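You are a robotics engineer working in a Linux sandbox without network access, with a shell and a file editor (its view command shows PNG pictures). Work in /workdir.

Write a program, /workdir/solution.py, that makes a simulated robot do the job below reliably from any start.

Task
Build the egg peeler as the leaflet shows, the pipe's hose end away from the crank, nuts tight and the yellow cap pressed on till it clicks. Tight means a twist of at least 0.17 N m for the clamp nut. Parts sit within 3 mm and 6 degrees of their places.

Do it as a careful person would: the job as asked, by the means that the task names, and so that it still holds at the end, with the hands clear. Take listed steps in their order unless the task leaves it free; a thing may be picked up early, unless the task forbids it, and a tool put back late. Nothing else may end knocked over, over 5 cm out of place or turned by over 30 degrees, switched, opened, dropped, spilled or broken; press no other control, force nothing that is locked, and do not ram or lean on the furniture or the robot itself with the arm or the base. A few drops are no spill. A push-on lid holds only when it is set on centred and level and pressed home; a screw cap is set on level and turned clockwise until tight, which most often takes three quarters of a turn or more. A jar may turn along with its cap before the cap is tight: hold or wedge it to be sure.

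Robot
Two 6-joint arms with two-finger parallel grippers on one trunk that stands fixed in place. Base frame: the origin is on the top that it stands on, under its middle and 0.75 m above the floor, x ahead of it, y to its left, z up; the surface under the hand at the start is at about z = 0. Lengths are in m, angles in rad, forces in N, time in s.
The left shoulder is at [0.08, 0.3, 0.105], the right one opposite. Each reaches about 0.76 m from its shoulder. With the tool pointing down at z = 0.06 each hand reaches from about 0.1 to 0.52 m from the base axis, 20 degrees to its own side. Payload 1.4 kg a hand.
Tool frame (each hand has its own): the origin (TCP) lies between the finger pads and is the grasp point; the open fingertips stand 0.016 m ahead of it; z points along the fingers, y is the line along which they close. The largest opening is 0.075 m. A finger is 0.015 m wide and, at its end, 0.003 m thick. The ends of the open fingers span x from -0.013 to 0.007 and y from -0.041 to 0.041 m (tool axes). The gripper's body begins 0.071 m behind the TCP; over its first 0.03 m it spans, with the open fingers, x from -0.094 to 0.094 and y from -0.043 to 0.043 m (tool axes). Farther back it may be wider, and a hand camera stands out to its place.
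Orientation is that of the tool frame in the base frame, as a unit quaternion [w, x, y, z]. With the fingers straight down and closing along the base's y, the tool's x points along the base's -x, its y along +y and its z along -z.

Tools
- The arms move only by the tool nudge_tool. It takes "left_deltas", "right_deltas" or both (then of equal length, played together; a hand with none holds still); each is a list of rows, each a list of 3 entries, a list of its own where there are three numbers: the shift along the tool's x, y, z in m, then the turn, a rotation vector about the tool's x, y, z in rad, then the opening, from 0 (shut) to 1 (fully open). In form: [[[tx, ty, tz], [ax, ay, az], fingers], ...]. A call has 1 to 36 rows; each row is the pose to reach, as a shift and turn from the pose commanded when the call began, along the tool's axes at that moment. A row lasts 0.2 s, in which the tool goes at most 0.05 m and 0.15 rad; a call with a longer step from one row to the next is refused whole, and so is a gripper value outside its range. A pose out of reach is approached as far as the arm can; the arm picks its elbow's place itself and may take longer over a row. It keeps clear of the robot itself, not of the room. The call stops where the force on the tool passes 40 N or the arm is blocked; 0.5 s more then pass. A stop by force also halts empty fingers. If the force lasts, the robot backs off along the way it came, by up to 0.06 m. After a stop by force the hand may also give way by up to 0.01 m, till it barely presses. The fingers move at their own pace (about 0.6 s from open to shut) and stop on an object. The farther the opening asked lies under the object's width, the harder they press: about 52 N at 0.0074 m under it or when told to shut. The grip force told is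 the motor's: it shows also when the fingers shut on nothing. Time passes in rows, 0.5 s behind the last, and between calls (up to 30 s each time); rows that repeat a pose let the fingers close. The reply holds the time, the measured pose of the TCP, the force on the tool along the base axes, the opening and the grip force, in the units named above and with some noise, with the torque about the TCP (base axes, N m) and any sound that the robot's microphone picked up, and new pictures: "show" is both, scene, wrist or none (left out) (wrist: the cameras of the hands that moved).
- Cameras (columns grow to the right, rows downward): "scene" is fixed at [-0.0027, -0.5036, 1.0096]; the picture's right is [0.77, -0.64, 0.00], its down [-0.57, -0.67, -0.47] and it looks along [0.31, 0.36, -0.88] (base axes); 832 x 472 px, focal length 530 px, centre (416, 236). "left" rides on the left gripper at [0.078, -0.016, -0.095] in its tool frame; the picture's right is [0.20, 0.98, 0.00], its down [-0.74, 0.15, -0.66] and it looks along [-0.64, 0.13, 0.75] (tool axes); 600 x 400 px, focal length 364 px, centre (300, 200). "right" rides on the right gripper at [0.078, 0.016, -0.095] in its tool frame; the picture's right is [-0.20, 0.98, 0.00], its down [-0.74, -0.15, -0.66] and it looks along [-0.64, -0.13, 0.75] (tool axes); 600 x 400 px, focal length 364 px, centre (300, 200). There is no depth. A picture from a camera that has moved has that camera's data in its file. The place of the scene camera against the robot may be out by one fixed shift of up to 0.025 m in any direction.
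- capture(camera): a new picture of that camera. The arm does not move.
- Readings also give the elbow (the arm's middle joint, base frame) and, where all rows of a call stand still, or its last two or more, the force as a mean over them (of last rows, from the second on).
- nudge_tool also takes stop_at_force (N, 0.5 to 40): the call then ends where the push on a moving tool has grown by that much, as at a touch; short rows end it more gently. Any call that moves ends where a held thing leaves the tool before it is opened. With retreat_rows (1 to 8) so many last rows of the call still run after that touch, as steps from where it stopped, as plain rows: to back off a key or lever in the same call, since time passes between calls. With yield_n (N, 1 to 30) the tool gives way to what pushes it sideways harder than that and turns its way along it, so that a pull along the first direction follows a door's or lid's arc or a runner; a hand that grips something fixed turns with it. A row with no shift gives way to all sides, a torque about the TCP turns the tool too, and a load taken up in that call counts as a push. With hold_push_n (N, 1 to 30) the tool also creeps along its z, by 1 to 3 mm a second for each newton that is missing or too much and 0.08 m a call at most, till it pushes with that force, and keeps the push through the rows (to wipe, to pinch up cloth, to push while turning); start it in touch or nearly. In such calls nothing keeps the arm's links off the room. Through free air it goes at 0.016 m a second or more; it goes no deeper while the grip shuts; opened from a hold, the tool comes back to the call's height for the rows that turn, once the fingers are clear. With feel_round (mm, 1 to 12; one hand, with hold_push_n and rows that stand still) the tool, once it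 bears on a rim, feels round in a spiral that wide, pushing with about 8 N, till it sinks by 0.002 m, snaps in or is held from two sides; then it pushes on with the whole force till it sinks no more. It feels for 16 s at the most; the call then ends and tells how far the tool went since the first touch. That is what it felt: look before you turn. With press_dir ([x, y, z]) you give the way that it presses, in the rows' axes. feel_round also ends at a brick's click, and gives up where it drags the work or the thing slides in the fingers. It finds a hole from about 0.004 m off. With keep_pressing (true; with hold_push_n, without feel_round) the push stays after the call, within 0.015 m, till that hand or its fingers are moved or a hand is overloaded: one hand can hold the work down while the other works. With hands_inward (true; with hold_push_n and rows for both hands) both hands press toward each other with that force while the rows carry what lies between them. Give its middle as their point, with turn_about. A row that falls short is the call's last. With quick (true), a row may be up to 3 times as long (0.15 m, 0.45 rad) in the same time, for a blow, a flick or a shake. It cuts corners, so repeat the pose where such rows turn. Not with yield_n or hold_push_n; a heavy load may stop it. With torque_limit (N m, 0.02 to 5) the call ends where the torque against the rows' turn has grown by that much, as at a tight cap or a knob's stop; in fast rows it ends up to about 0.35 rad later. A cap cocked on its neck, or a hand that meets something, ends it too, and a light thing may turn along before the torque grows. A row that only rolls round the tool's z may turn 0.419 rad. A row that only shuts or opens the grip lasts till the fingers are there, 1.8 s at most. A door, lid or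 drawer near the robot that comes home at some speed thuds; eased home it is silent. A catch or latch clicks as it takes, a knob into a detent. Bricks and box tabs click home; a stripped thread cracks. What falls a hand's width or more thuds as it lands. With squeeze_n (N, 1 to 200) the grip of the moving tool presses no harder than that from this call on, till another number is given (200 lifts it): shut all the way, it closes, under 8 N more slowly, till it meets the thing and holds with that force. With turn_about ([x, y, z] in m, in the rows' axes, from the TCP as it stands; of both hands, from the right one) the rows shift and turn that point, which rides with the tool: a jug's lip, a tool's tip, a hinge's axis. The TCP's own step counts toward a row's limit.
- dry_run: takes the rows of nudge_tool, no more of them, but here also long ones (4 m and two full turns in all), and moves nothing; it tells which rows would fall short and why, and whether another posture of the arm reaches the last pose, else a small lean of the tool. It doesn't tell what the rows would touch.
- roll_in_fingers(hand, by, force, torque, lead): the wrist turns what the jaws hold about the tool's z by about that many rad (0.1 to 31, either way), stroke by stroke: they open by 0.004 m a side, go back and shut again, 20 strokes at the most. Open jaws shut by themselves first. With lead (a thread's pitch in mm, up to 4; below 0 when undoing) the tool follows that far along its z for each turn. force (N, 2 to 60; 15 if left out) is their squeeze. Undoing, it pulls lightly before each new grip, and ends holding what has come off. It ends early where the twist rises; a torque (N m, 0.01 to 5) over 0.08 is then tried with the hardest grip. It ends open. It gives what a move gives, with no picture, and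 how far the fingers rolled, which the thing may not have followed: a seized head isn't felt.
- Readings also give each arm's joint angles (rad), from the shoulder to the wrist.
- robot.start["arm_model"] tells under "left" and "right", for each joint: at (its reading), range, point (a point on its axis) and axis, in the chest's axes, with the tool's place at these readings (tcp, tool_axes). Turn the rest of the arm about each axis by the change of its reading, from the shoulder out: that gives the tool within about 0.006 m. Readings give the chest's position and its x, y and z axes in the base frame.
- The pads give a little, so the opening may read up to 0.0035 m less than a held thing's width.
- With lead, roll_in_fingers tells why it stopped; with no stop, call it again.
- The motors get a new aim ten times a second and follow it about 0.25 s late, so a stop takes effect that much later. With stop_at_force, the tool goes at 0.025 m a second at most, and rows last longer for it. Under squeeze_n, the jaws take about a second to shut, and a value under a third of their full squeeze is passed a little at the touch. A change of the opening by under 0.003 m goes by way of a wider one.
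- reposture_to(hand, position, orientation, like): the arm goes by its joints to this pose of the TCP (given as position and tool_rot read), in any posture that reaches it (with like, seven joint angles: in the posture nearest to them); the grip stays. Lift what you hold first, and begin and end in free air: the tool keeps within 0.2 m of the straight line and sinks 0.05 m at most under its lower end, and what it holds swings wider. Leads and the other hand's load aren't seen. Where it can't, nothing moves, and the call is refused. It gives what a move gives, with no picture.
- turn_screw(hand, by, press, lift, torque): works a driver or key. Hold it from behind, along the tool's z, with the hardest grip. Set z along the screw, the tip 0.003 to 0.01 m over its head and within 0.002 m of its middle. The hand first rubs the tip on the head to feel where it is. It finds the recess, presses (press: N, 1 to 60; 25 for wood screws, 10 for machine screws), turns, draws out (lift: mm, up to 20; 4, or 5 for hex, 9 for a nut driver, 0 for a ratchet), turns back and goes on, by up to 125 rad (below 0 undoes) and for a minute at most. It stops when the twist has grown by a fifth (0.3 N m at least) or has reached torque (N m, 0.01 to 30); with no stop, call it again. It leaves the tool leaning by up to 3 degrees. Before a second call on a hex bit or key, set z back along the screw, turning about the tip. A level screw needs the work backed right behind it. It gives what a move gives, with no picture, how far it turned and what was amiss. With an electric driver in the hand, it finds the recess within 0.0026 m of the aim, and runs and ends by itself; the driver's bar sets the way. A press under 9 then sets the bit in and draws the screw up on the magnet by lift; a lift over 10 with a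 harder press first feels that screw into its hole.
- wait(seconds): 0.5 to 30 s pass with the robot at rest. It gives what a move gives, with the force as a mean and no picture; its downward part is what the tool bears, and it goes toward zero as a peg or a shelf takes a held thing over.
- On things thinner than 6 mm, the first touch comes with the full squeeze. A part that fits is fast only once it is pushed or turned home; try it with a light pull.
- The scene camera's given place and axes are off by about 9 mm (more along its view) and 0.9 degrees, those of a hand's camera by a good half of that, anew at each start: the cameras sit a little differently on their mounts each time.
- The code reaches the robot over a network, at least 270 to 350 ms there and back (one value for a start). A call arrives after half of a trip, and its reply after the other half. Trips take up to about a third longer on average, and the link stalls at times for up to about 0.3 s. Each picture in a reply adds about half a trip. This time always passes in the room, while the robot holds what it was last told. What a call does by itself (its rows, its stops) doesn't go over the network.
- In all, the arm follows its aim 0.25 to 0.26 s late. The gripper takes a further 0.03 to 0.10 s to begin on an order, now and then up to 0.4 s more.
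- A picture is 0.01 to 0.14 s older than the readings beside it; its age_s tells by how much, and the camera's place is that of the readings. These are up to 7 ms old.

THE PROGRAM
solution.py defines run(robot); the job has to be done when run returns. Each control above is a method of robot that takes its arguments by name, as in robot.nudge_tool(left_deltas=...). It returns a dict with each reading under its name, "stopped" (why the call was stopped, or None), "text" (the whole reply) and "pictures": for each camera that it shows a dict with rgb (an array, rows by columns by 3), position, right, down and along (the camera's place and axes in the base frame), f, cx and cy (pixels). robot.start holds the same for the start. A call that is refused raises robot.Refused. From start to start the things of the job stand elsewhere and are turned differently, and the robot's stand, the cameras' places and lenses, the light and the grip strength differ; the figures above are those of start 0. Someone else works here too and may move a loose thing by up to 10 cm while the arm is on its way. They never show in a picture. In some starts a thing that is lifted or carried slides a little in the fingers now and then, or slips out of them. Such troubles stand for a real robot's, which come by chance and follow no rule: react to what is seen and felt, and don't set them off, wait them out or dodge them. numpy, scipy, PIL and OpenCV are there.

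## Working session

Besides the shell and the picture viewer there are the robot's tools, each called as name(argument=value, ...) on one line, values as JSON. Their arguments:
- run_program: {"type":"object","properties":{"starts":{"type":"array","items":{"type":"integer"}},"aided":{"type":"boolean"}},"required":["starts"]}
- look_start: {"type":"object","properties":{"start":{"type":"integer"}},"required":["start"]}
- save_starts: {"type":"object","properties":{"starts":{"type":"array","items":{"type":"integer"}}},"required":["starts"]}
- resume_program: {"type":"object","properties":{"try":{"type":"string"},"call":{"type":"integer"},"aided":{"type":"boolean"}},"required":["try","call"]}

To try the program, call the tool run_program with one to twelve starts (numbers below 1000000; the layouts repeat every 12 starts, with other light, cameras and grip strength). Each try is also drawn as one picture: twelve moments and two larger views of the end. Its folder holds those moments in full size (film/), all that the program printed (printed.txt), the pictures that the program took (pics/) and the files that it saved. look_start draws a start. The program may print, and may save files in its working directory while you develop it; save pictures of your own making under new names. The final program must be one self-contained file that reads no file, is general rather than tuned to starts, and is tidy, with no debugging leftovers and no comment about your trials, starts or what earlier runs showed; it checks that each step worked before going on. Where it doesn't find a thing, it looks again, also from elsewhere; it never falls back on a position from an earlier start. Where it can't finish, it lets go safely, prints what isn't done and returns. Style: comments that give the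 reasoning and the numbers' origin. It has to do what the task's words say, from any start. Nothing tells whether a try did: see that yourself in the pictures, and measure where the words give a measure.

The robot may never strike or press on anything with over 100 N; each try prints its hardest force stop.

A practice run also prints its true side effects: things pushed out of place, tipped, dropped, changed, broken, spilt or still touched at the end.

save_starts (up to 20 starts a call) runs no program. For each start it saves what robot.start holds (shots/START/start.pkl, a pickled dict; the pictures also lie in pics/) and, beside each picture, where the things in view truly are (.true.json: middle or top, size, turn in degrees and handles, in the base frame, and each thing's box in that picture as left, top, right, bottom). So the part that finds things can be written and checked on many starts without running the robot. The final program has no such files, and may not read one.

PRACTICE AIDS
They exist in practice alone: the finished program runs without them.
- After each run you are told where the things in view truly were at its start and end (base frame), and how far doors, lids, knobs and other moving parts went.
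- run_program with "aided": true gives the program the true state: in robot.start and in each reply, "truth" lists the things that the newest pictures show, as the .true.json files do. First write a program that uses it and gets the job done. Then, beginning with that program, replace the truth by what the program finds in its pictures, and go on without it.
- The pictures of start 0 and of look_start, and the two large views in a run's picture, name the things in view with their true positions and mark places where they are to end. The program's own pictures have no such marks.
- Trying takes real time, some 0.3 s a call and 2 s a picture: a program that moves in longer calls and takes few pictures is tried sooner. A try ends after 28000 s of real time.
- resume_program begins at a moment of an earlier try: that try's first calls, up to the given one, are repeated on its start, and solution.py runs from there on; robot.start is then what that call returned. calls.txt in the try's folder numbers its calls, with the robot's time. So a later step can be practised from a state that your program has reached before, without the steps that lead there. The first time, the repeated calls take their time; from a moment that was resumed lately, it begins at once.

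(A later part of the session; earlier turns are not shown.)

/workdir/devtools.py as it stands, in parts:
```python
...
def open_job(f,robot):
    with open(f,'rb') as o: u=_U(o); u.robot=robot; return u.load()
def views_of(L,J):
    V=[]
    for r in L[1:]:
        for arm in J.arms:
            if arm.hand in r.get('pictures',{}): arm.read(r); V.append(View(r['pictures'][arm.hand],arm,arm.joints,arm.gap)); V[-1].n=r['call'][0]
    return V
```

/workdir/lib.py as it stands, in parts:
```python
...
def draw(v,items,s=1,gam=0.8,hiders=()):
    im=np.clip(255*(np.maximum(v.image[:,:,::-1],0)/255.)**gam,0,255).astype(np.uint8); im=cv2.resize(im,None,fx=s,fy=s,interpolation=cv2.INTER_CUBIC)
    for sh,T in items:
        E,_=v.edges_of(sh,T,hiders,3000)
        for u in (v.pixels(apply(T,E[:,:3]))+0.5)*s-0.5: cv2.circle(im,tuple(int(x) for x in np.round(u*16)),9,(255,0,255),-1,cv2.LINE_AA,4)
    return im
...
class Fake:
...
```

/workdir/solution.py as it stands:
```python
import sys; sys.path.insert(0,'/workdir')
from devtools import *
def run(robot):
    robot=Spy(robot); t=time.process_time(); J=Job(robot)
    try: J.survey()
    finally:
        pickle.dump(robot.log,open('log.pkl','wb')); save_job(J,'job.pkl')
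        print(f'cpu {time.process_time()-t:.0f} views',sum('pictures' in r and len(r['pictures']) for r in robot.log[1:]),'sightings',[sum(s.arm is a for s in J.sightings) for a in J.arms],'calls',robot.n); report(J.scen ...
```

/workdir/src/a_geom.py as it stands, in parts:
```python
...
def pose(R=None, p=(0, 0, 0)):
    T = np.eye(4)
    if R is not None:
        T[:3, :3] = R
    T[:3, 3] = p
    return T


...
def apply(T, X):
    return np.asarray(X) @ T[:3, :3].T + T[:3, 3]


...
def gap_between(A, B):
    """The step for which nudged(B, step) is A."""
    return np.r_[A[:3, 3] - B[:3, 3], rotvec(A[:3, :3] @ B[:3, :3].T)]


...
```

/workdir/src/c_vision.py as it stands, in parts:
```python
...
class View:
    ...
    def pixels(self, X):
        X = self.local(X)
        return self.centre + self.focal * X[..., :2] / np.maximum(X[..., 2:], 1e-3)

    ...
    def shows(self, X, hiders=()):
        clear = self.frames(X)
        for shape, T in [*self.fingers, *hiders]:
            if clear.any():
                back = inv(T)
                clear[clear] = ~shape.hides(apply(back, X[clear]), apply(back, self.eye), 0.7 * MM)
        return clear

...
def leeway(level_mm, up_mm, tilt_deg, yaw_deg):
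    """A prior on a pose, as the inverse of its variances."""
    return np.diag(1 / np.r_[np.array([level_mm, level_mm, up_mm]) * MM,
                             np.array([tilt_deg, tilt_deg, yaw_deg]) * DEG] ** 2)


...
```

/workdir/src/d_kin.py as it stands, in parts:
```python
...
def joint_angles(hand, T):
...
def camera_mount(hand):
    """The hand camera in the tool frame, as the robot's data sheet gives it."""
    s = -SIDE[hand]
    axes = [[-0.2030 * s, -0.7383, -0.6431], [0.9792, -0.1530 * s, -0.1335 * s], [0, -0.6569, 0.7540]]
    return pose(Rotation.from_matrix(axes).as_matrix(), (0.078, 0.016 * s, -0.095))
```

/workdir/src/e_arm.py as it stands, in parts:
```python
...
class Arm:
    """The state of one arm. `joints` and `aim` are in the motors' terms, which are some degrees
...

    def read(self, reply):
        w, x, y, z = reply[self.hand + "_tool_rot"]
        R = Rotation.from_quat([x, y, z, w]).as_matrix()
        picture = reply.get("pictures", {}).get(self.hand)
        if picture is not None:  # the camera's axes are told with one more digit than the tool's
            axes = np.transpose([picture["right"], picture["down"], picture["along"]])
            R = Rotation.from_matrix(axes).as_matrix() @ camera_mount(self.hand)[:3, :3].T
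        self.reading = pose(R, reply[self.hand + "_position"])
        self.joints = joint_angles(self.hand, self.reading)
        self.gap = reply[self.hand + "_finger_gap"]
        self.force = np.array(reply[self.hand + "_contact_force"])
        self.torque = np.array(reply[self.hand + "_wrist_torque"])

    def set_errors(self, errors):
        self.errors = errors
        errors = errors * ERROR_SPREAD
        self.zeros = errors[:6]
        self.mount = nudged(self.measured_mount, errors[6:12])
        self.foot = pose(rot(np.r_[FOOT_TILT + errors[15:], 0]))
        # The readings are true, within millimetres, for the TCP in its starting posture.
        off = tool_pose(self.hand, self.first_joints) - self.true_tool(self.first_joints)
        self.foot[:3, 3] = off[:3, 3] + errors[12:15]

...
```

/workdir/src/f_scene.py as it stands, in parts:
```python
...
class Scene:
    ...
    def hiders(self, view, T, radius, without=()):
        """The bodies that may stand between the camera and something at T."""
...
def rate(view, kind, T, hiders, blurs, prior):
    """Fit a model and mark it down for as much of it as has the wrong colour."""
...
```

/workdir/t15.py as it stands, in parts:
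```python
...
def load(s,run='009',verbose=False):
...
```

run_program(starts=[0,1,4,6], aided=true)

```text
start 0: the program crashed; ended at 5 s after 2 calls; force stops 0; side effects: none; picture: runs/012_start0/film.png
truly, at the start (base frame, m): peeler frame middle [0.383, 0.065, 0.053], turned 176.0 degrees; shell pan middle [0.114, 0.478, 0.014], turned -31.0 degrees; bearing block middle [0.278, 0.402, 0.021], turned 6.0 degrees; bearing block middle [0.245, 0.201, 0.018], turned -122.0 degrees; drive roller middle [0.351, 0.334, 0.026], turned -95.0 degrees; idle roller middle [0.407, 0.339, 0.026], turned -95.0 degrees; spray pipe middle [0.463, 0.328, 0.028], turned -95.0 degrees; bearing clamp middle [0.36, -0.087, 0.032], turned -174.0 degrees; side guard middle [0.435, -0.22, 0.031], turned -90.0 degrees; bearing clamp middle [0.351, -0.44, 0.032], turned 102.0 degrees; side guard middle [0.49, -0.22, 0.031], turned -90.0 degrees; spacer middle [0.176, -0.447, 0.013], turned -59.0 degrees; crank wheel middle [0.583, -0.442, 0.02], turned 58.0 degrees; clamp nut middle [0.176, -0.402, 0.007], turned 164.0 degrees; clamp nut middle [0.396, -0.341, 0.015], turned 111.0 degrees; clamp nut middle [0.232, -0.126, 0.011], turned -174.0 degrees
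truly, at the end (base frame, m): peeler frame middle [0.383, 0.065, 0.053], turned 176.0 degrees; shell pan middle [0.114, 0.478, 0.014], turned -31.0 degrees; bearing block middle [0.278, 0.402, 0.021], turned 6.0 degrees; bearing block middle [0.245, 0.201, 0.018], turned -122.0 degrees; drive roller middle [0.351, 0.334, 0.026], turned -95.0 degrees; idle roller middle [0.407, 0.339, 0.026], turned -95.0 degrees; spray pipe middle [0.463, 0.328, 0.028], turned -95.0 degrees; bearing clamp middle [0.36, -0.087, 0.032], turned -174.0 degrees; side guard middle [0.435, -0.22, 0.031], turned -90.0 degrees; bearing clamp middle [0.351, -0.44, 0.032], turned 102.0 degrees; side guard middle [0.49, -0.22, 0.031], turned -90.0 degrees; spacer middle [0.176, -0.447, 0.013], turned -59.0 degrees; crank wheel middle [0.583, -0.442, 0.02], turned 58.0 degrees; clamp nut middle [0.176, -0.402, 0.007], turned 164.0 degrees; clamp nut middle [0.396, -0.341, 0.015], turned 111.0 degrees; clamp nut middle [0.232, -0.126, 0.011], turned -174.0 degrees
cpu 1 views 1 sightings [0, 0] calls 2
   
   MISSED [('shell pan', [0.114, 0.478, 0.014]), ('bearing block', [0.278, 0.402, 0.021]), ('bearing block', [0.245, 0.201, 0.018]), ('drive roller', [0.351, 0.334, 0.026]), ('idle roller', [0.407, 0.339, 0.026]), ('spray pipe', [0.463, 0.328, 0.028]), ('bearing clamp', [0.36, -0.087, 0.032]), ('side guard', [0.435, -0.22, 0.031]), ('bearing clamp', [0.351, -0.44, 0.032]), ('side guard', [0.49, -0.22, 0.031]), ('spacer', [0.176, -0.447, 0.013]), ('crank wheel', [0.583, -0.442, 0.02]), ('clamp nut', [0.176, -0.402, 0.007]), ('clamp nut', [0.396, -0.341, 0.015]), ('clamp nut', [0.232, -0.126, 0.011])] lack ['shell pan', 'bearing block', 'drive roller', 'idle roller', 'bearing clamp', 'clamp nut',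 'side guard', 'spacer', 'crank wheel', 'spindle cap', 'spray pipe']
Traceback (most recent call last):
  File "solution.py", line 5, in run
    try: J.survey()
         ~~~~~~~~^^
  File "/tmp/all_1000.py", line 1491, in survey
    views = self.find_frame()
  File "/tmp/all_1000.py", line 1508, in find_frame
    new = self.look_at(unseen, self.arms)
  File "/tmp/all_1000.py", line 1483, in look_at
    views = self.look_from(goals)
  File "/tmp/all_1000.py", line 1470, in look_from
    return [self.look(arm) for arm in goals]
            ~~~~~~~~~^^^^^
  File "/tmp/all_1000.py", line 1399, in look
    picture = self.call("capture", camera=arm.hand)["pictures"][arm.hand]
              ~~~~~~~~~^^^^^^^^^^^^^^^^^^^^^^^^^^^^
  File "/tmp/all_1000.py", line 1334, in call
    arm.read(reply)
    ~~~~~~~~^^^^^^^
  File "/tmp/all_1000.py", line 864, in read
    w, x, y, z = reply[self.hand + "_tool_rot"]
                 ~~~~~^^^^^^^^^^^^^^^^^^^^^^^^^
KeyError: 'left_tool_rot'

start 1: the program crashed; ended at 5 s after 2 calls; force stops 0; side effects: none; picture: runs/012_start1/film.png
truly, at the start (base frame, m): peeler frame middle [0.33, -0.005, 0.053], turned -90.0 degrees; shell pan middle [0.162, 0.427, 0.018], turned 47.0 degrees; bearing block middle [0.171, 0.212, 0.018], turned -123.0 degrees; bearing block middle [0.449, 0.077, 0.013], turned 178.0 degrees; drive roller middle [0.353, 0.309, 0.026], turned -88.0 degrees; idle roller middle [0.408, 0.322, 0.026], turned -88.0 degrees; spray pipe middle [0.465, 0.318, 0.028], turned -88.0 degrees; bearing clamp middle [0.352, -0.307, 0.04], turned 117.0 degrees; side guard middle [0.435, -0.27, 0.031], turned -90.0 degrees; bearing clamp middle [0.09, -0.423, 0.032], turned 176.0 degrees; side guard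 middle [0.49, -0.27, 0.031], turned -90.0 degrees; spacer middle [0.25, -0.245, 0.021], turned 12.0 degrees; crank wheel middle [0.413, -0.432, 0.028], turned 55.0 degrees; clamp nut middle [0.09, 0.031, 0.007], turned 93.0 degrees; clamp nut middle [0.211, 0.006, 0.007], turned -21.0 degrees; spindle cap middle [0.148, -0.379, 0.008], turned 147.0 degrees
truly, at the end (base frame, m): peeler frame middle [0.33, -0.005, 0.053], turned -90.0 degrees; shell pan middle [0.162, 0.427, 0.018], turned 47.0 degrees; bearing block middle [0.171, 0.212, 0.018], turned -123.0 degrees; bearing block middle [0.449, 0.077, 0.013], turned 178.0 degrees; drive roller middle [0.353, 0.309, 0.026], turned -88.0 degrees; idle roller middle [0.408, 0.322, 0.026], turned -88.0 degrees; spray pipe middle [0.465, 0.318, 0.028], turned -88.0 degrees; bearing clamp middle [0.352, -0.307, 0.04], turned 117.0 degrees; side guard middle [0.435, -0.27, 0.031], turned -90.0 degrees; bearing clamp middle [0.09, -0.423, 0.032], turned 176.0 degrees; side guard middle [0.49, -0.27, 0.031], turned -90.0 degrees; spacer middle [0.25, -0.245, 0.021], turned 12.0 degrees; crank wheel middle [0.413, -0.432, 0.028], turned 55.0 degrees; clamp nut middle [0.442, -0.083, 0.007], turned 15.0 degrees; clamp nut middle [0.15, -0.233, 0.007], turned -126.0 degrees; clamp nut middle [0.211, 0.006, 0.007], turned -21.0 degrees
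cpu 1 views 1 sightings [0, 0] calls 2
   
   MISSED [('shell pan', [0.162, 0.427, 0.018]), ('bearing block', [0.171, 0.212, 0.018]), ('bearing block', [0.449, 0.077, 0.013]), ('drive roller', [0.353, 0.309, 0.026]), ('idle roller', [0.408, 0.322, 0.026]), ('spray pipe', [0.465, 0.318, 0.028]), ('bearing clamp', [0.352, -0.307, 0.04]), ('side guard', [0.435, -0.27, 0.031]), ('bearing clamp', [0.09, -0.423, 0.032]), ('side guard', [0.49, -0.27, 0.031]), ('spacer', [0.25, -0.245, 0.021]), ('crank wheel', [0.413, -0.432, 0.028]), ('clamp nut', [0.09, 0.031, 0.007]), ('clamp nut', [0.211, 0.006, 0.007]), ('spindle cap', [0.148, -0.379, 0.008]), ('clamp nut', [0.442, -0.083, 0.007])] lack ['shell pan', 'bearing block', 'drive roller', 'idle roller', 'bearing clamp', 'clamp nut', 'side guard', 'spacer', 'crank wheel', 'spindle cap', 'spray pipe']
Traceback (most recent call last):
  File "solution.py", line 5, in run
    try: J.survey()
         ~~~~~~~~^^
  File "/tmp/all_1000.py", line 1491, in survey
    views = self.find_frame()
  File "/tmp/all_1000.py", line 1508, in find_frame
    new = self.look_at(unseen, self.arms)
  File "/tmp/all_1000.py", line 1483, in look_at
    views = self.look_from(goals)
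  File "/tmp/all_1000.py", line 1470, in look_from
    return [self.look(arm) for arm in goals]
            ~~~~~~~~~^^^^^
  File "/tmp/all_1000.py", line 1399, in look
    picture = self.call("capture", camera=arm.hand)["pictures"][arm.hand]
              ~~~~~~~~~^^^^^^^^^^^^^^^^^^^^^^^^^^^^
  File "/tmp/all_1000.py", line 1334, in call
    arm.read(reply)
    ~~~~~~~~^^^^^^^
  File "/tmp/all_1000.py", line 864, in read
    w, x, y, z = reply[self.hand + "_tool_rot"]
                 ~~~~~^^^^^^^^^^^^^^^^^^^^^^^^^
KeyError: 'left_tool_rot'

start 4: the program crashed; ended at 5 s after 2 calls; force stops 0; side effects: none; picture: runs/012_start4/film.png
truly, at the start (base frame, m): peeler frame middle [0.384, 0.002, 0.053], turned 107.0 degrees; shell pan middle [0.19, 0.279, 0.019], turned 111.0 degrees; bearing block middle [0.345, 0.471, 0.013], turned 87.0 degrees; bearing block middle [0.318, 0.248, 0.021], turned 0.0 degrees; drive roller middle [0.369, 0.308, 0.026], turned -90.0 degrees; idle roller middle [0.424, 0.319, 0.026], turned -90.0 degrees; spray pipe middle [0.481, 0.313, 0.028], turned -90.0 degrees; bearing clamp middle [0.185, -0.292, 0.032], turned 3.0 degrees; side guard middle [0.435, -0.27, 0.031], turned -90.0 degrees; bearing clamp middle [0.111, -0.471, 0.032], turned 164.0 degrees; side guard middle [0.49, -0.27, 0.031], turned -90.0 degrees; spacer middle [0.599, -0.247, 0.013], turned 178.0 degrees; crank wheel middle [0.409, -0.442, 0.028], turned 166.0 degrees; clamp nut middle [0.325, -0.23, 0.015], turned 145.0 degrees; clamp nut middle [0.245, 0.039, 0.007], turned -159.0 degrees; clamp nut middle [0.216, -0.496, 0.007], turned 178.0 degrees
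truly, at the end (base frame, m): peeler frame middle [0.384, 0.002, 0.053], turned 107.0 degrees; shell pan middle [0.19, 0.279, 0.019], turned 111.0 degrees; bearing block middle [0.345, 0.471, 0.013], turned 87.0 degrees; bearing block middle [0.318, 0.248, 0.021], turned 0.0 degrees; drive roller middle [0.369, 0.308, 0.026], turned -90.0 degrees; idle roller middle [0.424, 0.319, 0.026], turned -90.0 degrees; spray pipe middle [0.481, 0.313, 0.028], turned -90.0 degrees; bearing clamp middle [0.185, -0.292, 0.032], turned 3.0 degrees; side guard middle [0.435, -0.27, 0.031], turned -90.0 degrees; bearing clamp middle [0.111, -0.471, 0.032], turned 164.0 degrees; side guard middle [0.49, -0.27, 0.031], turned -90.0 degrees; spacer middle [0.599, -0.247, 0.013], turned 178.0 degrees; crank wheel middle [0.409, -0.442, 0.028], turned 166.0 degrees; clamp nut middle [0.325, -0.23, 0.015], turned 145.0 degrees; clamp nut middle [0.245, 0.039, 0.007], turned -159.0 degrees; clamp nut middle [0.216, -0.496, 0.007], turned 178.0 degrees
cpu 1 views 1 sightings [0, 0] calls 2
   
   MISSED [('shell pan', [0.19, 0.279, 0.019]), ('bearing block', [0.345, 0.471, 0.013]), ('bearing block', [0.318, 0.248, 0.021]), ('drive roller', [0.369, 0.308, 0.026]), ('idle roller', [0.424, 0.319, 0.026]), ('spray pipe', [0.481, 0.313, 0.028]), ('bearing clamp', [0.185, -0.292, 0.032]), ('side guard', [0.435, -0.27, 0.031]), ('bearing clamp', [0.111, -0.471, 0.032]), ('side guard', [0.49, -0.27, 0.031]), ('spacer', [0.599, -0.247, 0.013]), ('crank wheel', [0.409, -0.442, 0.028]), ('clamp nut', [0.325, -0.23, 0.015]), ('clamp nut', [0.245, 0.039, 0.007]), ('clamp nut', [0.216, -0.496, 0.007])] lack ['shell pan', 'bearing block', 'drive roller', 'idle roller', 'bearing clamp', 'clamp nut', 'side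 guard', 'spacer', 'crank wheel', 'spindle cap', 'spray pipe']
Traceback (most recent call last):
  File "solution.py", line 5, in run
    try: J.survey()
         ~~~~~~~~^^
  File "/tmp/all_1000.py", line 1491, in survey
    views = self.find_frame()
  File "/tmp/all_1000.py", line 1508, in find_frame
    new = self.look_at(unseen, self.arms)
  File "/tmp/all_1000.py", line 1483, in look_at
    views = self.look_from(goals)
  File "/tmp/all_1000.py", line 1470, in look_from
    return [self.look(arm) for arm in goals]
            ~~~~~~~~~^^^^^
  File "/tmp/all_1000.py", line 1399, in look
    picture = self.call("capture", camera=arm.hand)["pictures"][arm.hand]
              ~~~~~~~~~^^^^^^^^^^^^^^^^^^^^^^^^^^^^
  File "/tmp/all_1000.py", line 1334, in call
    arm.read(reply)
    ~~~~~~~~^^^^^^^
  File "/tmp/all_1000.py", line 864, in read
    w, x, y, z = reply[self.hand + "_tool_rot"]
                 ~~~~~^^^^^^^^^^^^^^^^^^^^^^^^^
KeyError: 'left_tool_rot'

start 6: the program crashed; ended at 7 s after 2 calls; force stops 0; side effects: none; picture: runs/012_start6/film.png
truly, at the start (base frame, m): peeler frame middle [0.33, -0.121, 0.053], turned 38.0 degrees; shell pan middle [0.232, 0.314, 0.022], turned -120.0 degrees; bearing block middle [0.075, 0.094, 0.013], turned 90.0 degrees; bearing block middle [0.258, 0.138, 0.021], turned 167.0 degrees; drive roller middle [0.369, 0.208, 0.026], turned -90.0 degrees; idle roller middle [0.424, 0.219, 0.026], turned -90.0 degrees; spray pipe middle [0.481, 0.213, 0.028], turned -90.0 degrees; bearing clamp middle [0.305, -0.357, 0.04], turned 0.0 degrees; side guard middle [0.435, -0.37, 0.031], turned -90.0 degrees; bearing clamp middle [0.328, -0.529, 0.04], turned 141.0 degrees; side guard middle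 [0.49, -0.37, 0.031], turned -90.0 degrees; spacer middle [0.256, -0.497, 0.021], turned 134.0 degrees; crank wheel middle [0.45, -0.493, 0.028], turned 0.0 degrees; clamp nut middle [0.228, -0.552, 0.012], turned 84.0 degrees; clamp nut middle [0.18, -0.297, 0.007], turned -37.0 degrees; clamp nut middle [0.417, -0.574, 0.007], turned -3.0 degrees
truly, at the end (base frame, m): peeler frame middle [0.33, -0.121, 0.053], turned 38.0 degrees; shell pan middle [0.232, 0.314, 0.022], turned -120.0 degrees; bearing block middle [0.075, 0.094, 0.013], turned 90.0 degrees; bearing block middle [0.258, 0.138, 0.021], turned 167.0 degrees; drive roller middle [0.369, 0.208, 0.026], turned -90.0 degrees; idle roller middle [0.424, 0.219, 0.026], turned -90.0 degrees; spray pipe middle [0.481, 0.213, 0.028], turned -90.0 degrees; bearing clamp middle [0.305, -0.357, 0.04], turned 0.0 degrees; side guard middle [0.435, -0.37, 0.031], turned -90.0 degrees; bearing clamp middle [0.328, -0.529, 0.04], turned 141.0 degrees; side guard middle [0.49, -0.37, 0.031], turned -90.0 degrees; spacer middle [0.256, -0.497, 0.021], turned 134.0 degrees; crank wheel middle [0.45, -0.493, 0.028], turned 0.0 degrees; clamp nut middle [0.228, -0.552, 0.012], turned 84.0 degrees; clamp nut middle [0.18, -0.297, 0.007], turned -37.0 degrees; clamp nut middle [0.417, -0.574, 0.007], turned -3.0 degrees
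cpu 1 views 1 sightings [0, 0] calls 2
   
   MISSED [('shell pan', [0.232, 0.314, 0.022]), ('bearing block', [0.075, 0.094, 0.013]), ('bearing block', [0.258, 0.138, 0.021]), ('drive roller', [0.369, 0.208, 0.026]), ('idle roller', [0.424, 0.219, 0.026]), ('spray pipe', [0.481, 0.213, 0.028]), ('bearing clamp', [0.305, -0.357, 0.04]), ('side guard', [0.435, -0.37, 0.031]), ('bearing clamp', [0.328, -0.529, 0.04]), ('side guard', [0.49, -0.37, 0.031]), ('spacer', [0.256, -0.497, 0.021]), ('crank wheel', [0.45, -0.493, 0.028]), ('clamp nut', [0.228, -0.552, 0.012]), ('clamp nut', [0.18, -0.297, 0.007]), ('clamp nut', [0.417, -0.574, 0.007])] lack ['shell pan', 'bearing block', 'drive roller', 'idle roller', 'bearing clamp', 'clamp nut', 'side guard', 'spacer', 'crank wheel', 'spindle cap', 'spray pipe']
Traceback (most recent call last):
  File "solution.py", line 5, in run
    try: J.survey()
         ~~~~~~~~^^
  File "/tmp/all_1000.py", line 1491, in survey
    views = self.find_frame()
  File "/tmp/all_1000.py", line 1508, in find_frame
    new = self.look_at(unseen, self.arms)
  File "/tmp/all_1000.py", line 1483, in look_at
    views = self.look_from(goals)
  File "/tmp/all_1000.py", line 1470, in look_from
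    return [self.look(arm) for arm in goals]
            ~~~~~~~~~^^^^^
  File "/tmp/all_1000.py", line 1399, in look
    picture = self.call("capture", camera=arm.hand)["pictures"][arm.hand]
              ~~~~~~~~~^^^^^^^^^^^^^^^^^^^^^^^^^^^^
  File "/tmp/all_1000.py", line 1334, in call
    arm.read(reply)
    ~~~~~~~~^^^^^^^
  File "/tmp/all_1000.py", line 864, in read
    w, x, y, z = reply[self.hand + "_tool_rot"]
                 ~~~~~^^^^^^^^^^^^^^^^^^^^^^^^^
KeyError: 'left_tool_rot'
```

```bash
cd /workdir; python - <<'EOF'
from lib import *
L=pickle.load(open('runs/012_start1/log.pkl','rb')); print({k:v for k,v in L[2].items() if k not in('pictures','truth')}); print({k:v for k,v in L[2]['pictures']['left'].items() if k!='rgb'}); print({k:v for k,v in L[1].items() if k not in('pictures','truth','text') and 'right' not in k})
def sub(f,a,b):
    s=open(f).read(); assert s.count(a)==1,(f,a,s.count(a)); open(f,'w').write(s.replace(a,b))
s=open('src/e_arm.py').read(); i=s.index('    def read(self'); j=s.index('    def set_errors')
s=s[:i]+'''    def read(self, reply):
        picture = reply.get("pictures", {}).get(self.hand)
        if self.hand + "_position" in reply:
            w, x, y, z = reply[self.hand + "_tool_rot"]
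            self.reading = pose(Rotation.from_quat([x, y, z, w]).as_matrix(), reply[self.hand + "_position"])
            self.gap = reply[self.hand + "_finger_gap"]
            self.force = np.array(reply[self.hand + "_contact_force"])
            self.torque = np.array(reply[self.hand + "_wrist_torque"])
        if picture is not None:  # the camera's place is reckoned from the readings, with more digits
            axes = Rotation.from_matrix(np.transpose([picture["right"], picture["down"], picture["along"]]))
            self.reading = pose(axes.as_matrix(), picture["position"]) @ inv(camera_mount(self.hand))
        self.joints = joint_angles(self.hand, self.reading)

'''+s[j:]
open('src/e_arm.py','w').write(s)
EOF
cat >> devtools.py <<'EOF'
import traceback
def short_trace(e):
    fr=traceback.extract_tb(e.__traceback__); print('EXC',repr(e)[:300],' < '.join(f'{f.name}:{f.lineno}' for f in fr[::-1][:5]),'|',fr[-1].line)
EOF
sed -i 's/^    finally:/    except Exception as e: short_trace(e)\n    finally:/' solution.py
python - <<'EOF'
from lib import *
L=pickle.load(open('/workdir/runs/012_start1/log.pkl','rb')); a=Arm('left',L[1]); A=a.reading; a.read(L[2]); print(gap_between(A,a.reading)*U)
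EOF
```

```text
{'stopped': None, 'text': 'taken', 'taken': '', 'call': (2, 'capture', {'camera': 'left'})}
{'position': array([0.18, 0.2 , 0.27]), 'right': array([-0.21,  0.76, -0.62]), 'down': array([0.77, 0.52, 0.37]), 'along': array([ 0.6 , -0.4 , -0.69]), 'f': 364.0, 'cx': 300.0, 'cy': 200.0, 'age_s': 0.015}
{'stopped': None, 't': 4.2, 'left_position': [0.2535, 0.1528, 0.1792], 'left_tool_rot': [-0.025, 0.006, 0.939, -0.343], 'left_contact_force': [-0.1, -0.1, -0.1], 'left_wrist_torque': [0.02, -0.01, 0.01], 'left_finger_gap': 0.075, 'left_gripper_force': 0.1, 'left_joint angles': [0.168, -0.105, 0.0, 1.874, 1.299, 0.873, 0.182], 'left_elbow': [0.0509, 0.3024, 0.3685], "left joints allow a turn about the tool's z of": [2.443, -1.92], 'chest position': [0.0, 0.0001, 0.1049], 'chest axes': [[1.0, 0.0, 0.0], [0.0, 1.0, 0.0], [0.0, 0.0, 1.0]], 'call': (1, 'nudge_tool', {'show': 'none'})}
[-1.24  0.59  0.09 -0.02  0.01  0.14]
```

run_program(starts=[1], aided=true)

```text
start 1: the program ran to its end; ended at 224 s after 63 calls; force stops 0; side effects: none; picture: runs/013_start1/film.png
truly, at the start (base frame, m): peeler frame middle [0.33, -0.005, 0.053], turned -90.0 degrees; shell pan middle [0.162, 0.427, 0.018], turned 47.0 degrees; bearing block middle [0.171, 0.212, 0.018], turned -123.0 degrees; bearing block middle [0.449, 0.077, 0.013], turned 178.0 degrees; drive roller middle [0.353, 0.309, 0.026], turned -88.0 degrees; idle roller middle [0.408, 0.322, 0.026], turned -88.0 degrees; spray pipe middle [0.465, 0.318, 0.028], turned -88.0 degrees; bearing clamp middle [0.352, -0.307, 0.04], turned 117.0 degrees; side guard middle [0.435, -0.27, 0.031], turned -90.0 degrees; bearing clamp middle [0.09, -0.423, 0.032], turned 176.0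 degrees; side guard middle [0.49, -0.27, 0.031], turned -90.0 degrees; spacer middle [0.25, -0.245, 0.021], turned 12.0 degrees; crank wheel middle [0.413, -0.432, 0.028], turned 55.0 degrees; clamp nut middle [0.09, 0.031, 0.007], turned 93.0 degrees; clamp nut middle [0.211, 0.006, 0.007], turned -21.0 degrees; spindle cap middle [0.148, -0.379, 0.008], turned 147.0 degrees
truly, at the end (base frame, m): peeler frame middle [0.33, -0.005, 0.053], turned -90.0 degrees; shell pan middle [0.162, 0.427, 0.018], turned 47.0 degrees; bearing block middle [0.171, 0.212, 0.018], turned -123.0 degrees; bearing block middle [0.449, 0.077, 0.013], turned 178.0 degrees; drive roller middle [0.353, 0.309, 0.026], turned -88.0 degrees; idle roller middle [0.408, 0.322, 0.026], turned -88.0 degrees; spray pipe middle [0.465, 0.318, 0.028], turned -88.0 degrees; bearing clamp middle [0.352, -0.307, 0.04], turned 117.0 degrees; side guard middle [0.435, -0.27, 0.031], turned -90.0 degrees; bearing clamp middle [0.09, -0.423, 0.032], turned 176.0 degrees; side guard middle [0.49, -0.27, 0.031], turned -90.0 degrees; spacer middle [0.25, -0.245, 0.021], turned 12.0 degrees; crank wheel middle [0.413, -0.432, 0.028], turned 55.0 degrees; clamp nut middle [0.09, 0.031, 0.007], turned 93.0 degrees; clamp nut middle [0.15, -0.233, 0.007], turned -126.0 degrees; clamp nut middle [0.211, 0.006, 0.007], turned -21.0 degrees
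cpu 133 views 40 sightings [6, 5] calls 63
   fram0.00@332,-4,-90 leaf0.57@555,6,0 tray0.60@382,-319,-0 tray0.48@366,313,2 pan0.58(8) guar0.76 guar0.70 clam0.64 bloc0.70 bloc0.61 spac0.77 nut0.81 nut0.79 nut0.76 nut0.74 cap0.77 roll0.54 clam0.50 pipe0.48 roll0.45 whee0.41
   MISSED [] lack []
```

```bash
cd /workdir; cat > t25.py <<'EOF'
from devtools import *
run=sys.argv[1]; s=int(run.split('start')[1]); L=pickle.load(open(f'runs/{run}/log.pkl','rb')); J=open_job(f'runs/{run}/job.pkl',Fake(s)); V=views_of(L,J); sc=J.scene
ims=[]
for th in sorted(sc.things,key=lambda t:t.belief):
    if th.kind not in PARTS or len(ims)>=int(sys.argv[2]): continue
    kind,T=th.kind,th.pose; body=apply(T,kind.shape.body)
    w=[v.shows(body).mean()**2*min(1,(0.4/np.linalg.norm(T[:3,3]-v.eye))**3) for v in V]; row=[]; print(kind.name,f'{th.belief:.2f}',end=' ')
    for k in np.argsort(w)[::-1][:5]:
        v=V[k]; hid=sc.hiders(v,T,kind.radius,sc.of(TRAY)+[th]); m=rate(v,kind,T,hid,(4,2.2,1.2,.8),leeway(4,3,5,4)); m0=fit(v,kind.shape,T,leeway(4,3,5,4),(4,2.2,1.2,.8),hid)
        print(f'[{m.score:.2f}/{m0.score:.2f} sh{m.share:.2f} d{np.linalg.norm(T[:3,3]-v.eye):.2f}]',end=' ')
        c=v.pixels(T[:3,3]); r=int(kind.radius*364/np.linalg.norm(T[:3,3]-v.eye)*1.1)+8; im=draw(v,[(kind.shape,m.pose)],2,hiders=hid)
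        row.append(cv2.resize(cv2.getRectSubPix(im,(4*r,4*r),tuple(2*c)),(220,220),interpolation=cv2.INTER_AREA))
    print(); ims.append(np.hstack(row))
cv2.imwrite('v/a.png',np.vstack(ims))
EOF
python t25.py 013_start1 5
```

```text
crank wheel 0.41 [0.31/0.76 sh1.00 d0.28] [0.33/0.75 sh1.00 d0.28] [0.74/0.74 sh0.77 d0.35] [0.65/0.65 sh0.58 d0.36] [0.80/0.80 sh0.35 d0.41] 
drive roller 0.45 [0.72/0.72 sh0.62 d0.28] [0.46/0.46 sh0.93 d0.57] [0.53/0.53 sh1.00 d0.64] [0.58/0.58 sh0.28 d0.40] [0.59/0.59 sh0.22 d0.40] 
spray pipe 0.48 [0.75/0.75 sh0.55 d0.28] [0.63/0.63 sh0.57 d0.39] [0.59/0.59 sh1.00 d0.62] [0.56/0.56 sh1.00 d0.62] [0.61/0.61 sh1.00 d0.62] 
bearing clamp 0.50 [0.69/0.69 sh0.93 d0.31] [0.43/0.43 sh0.89 d0.74] [0.87/0.87 sh0.19 d0.27] [0.00/0.00 sh0.00 d0.62] [0.00/0.00 sh0.00 d0.31] 
idle roller 0.54 [0.77/0.77 sh0.54 d0.27] [0.73/0.73 sh0.73 d0.27] [0.50/0.50 sh1.00 d0.59] [0.56/0.56 sh0.37 d0.39] [0.55/0.55 sh0.83 d0.65] 
```

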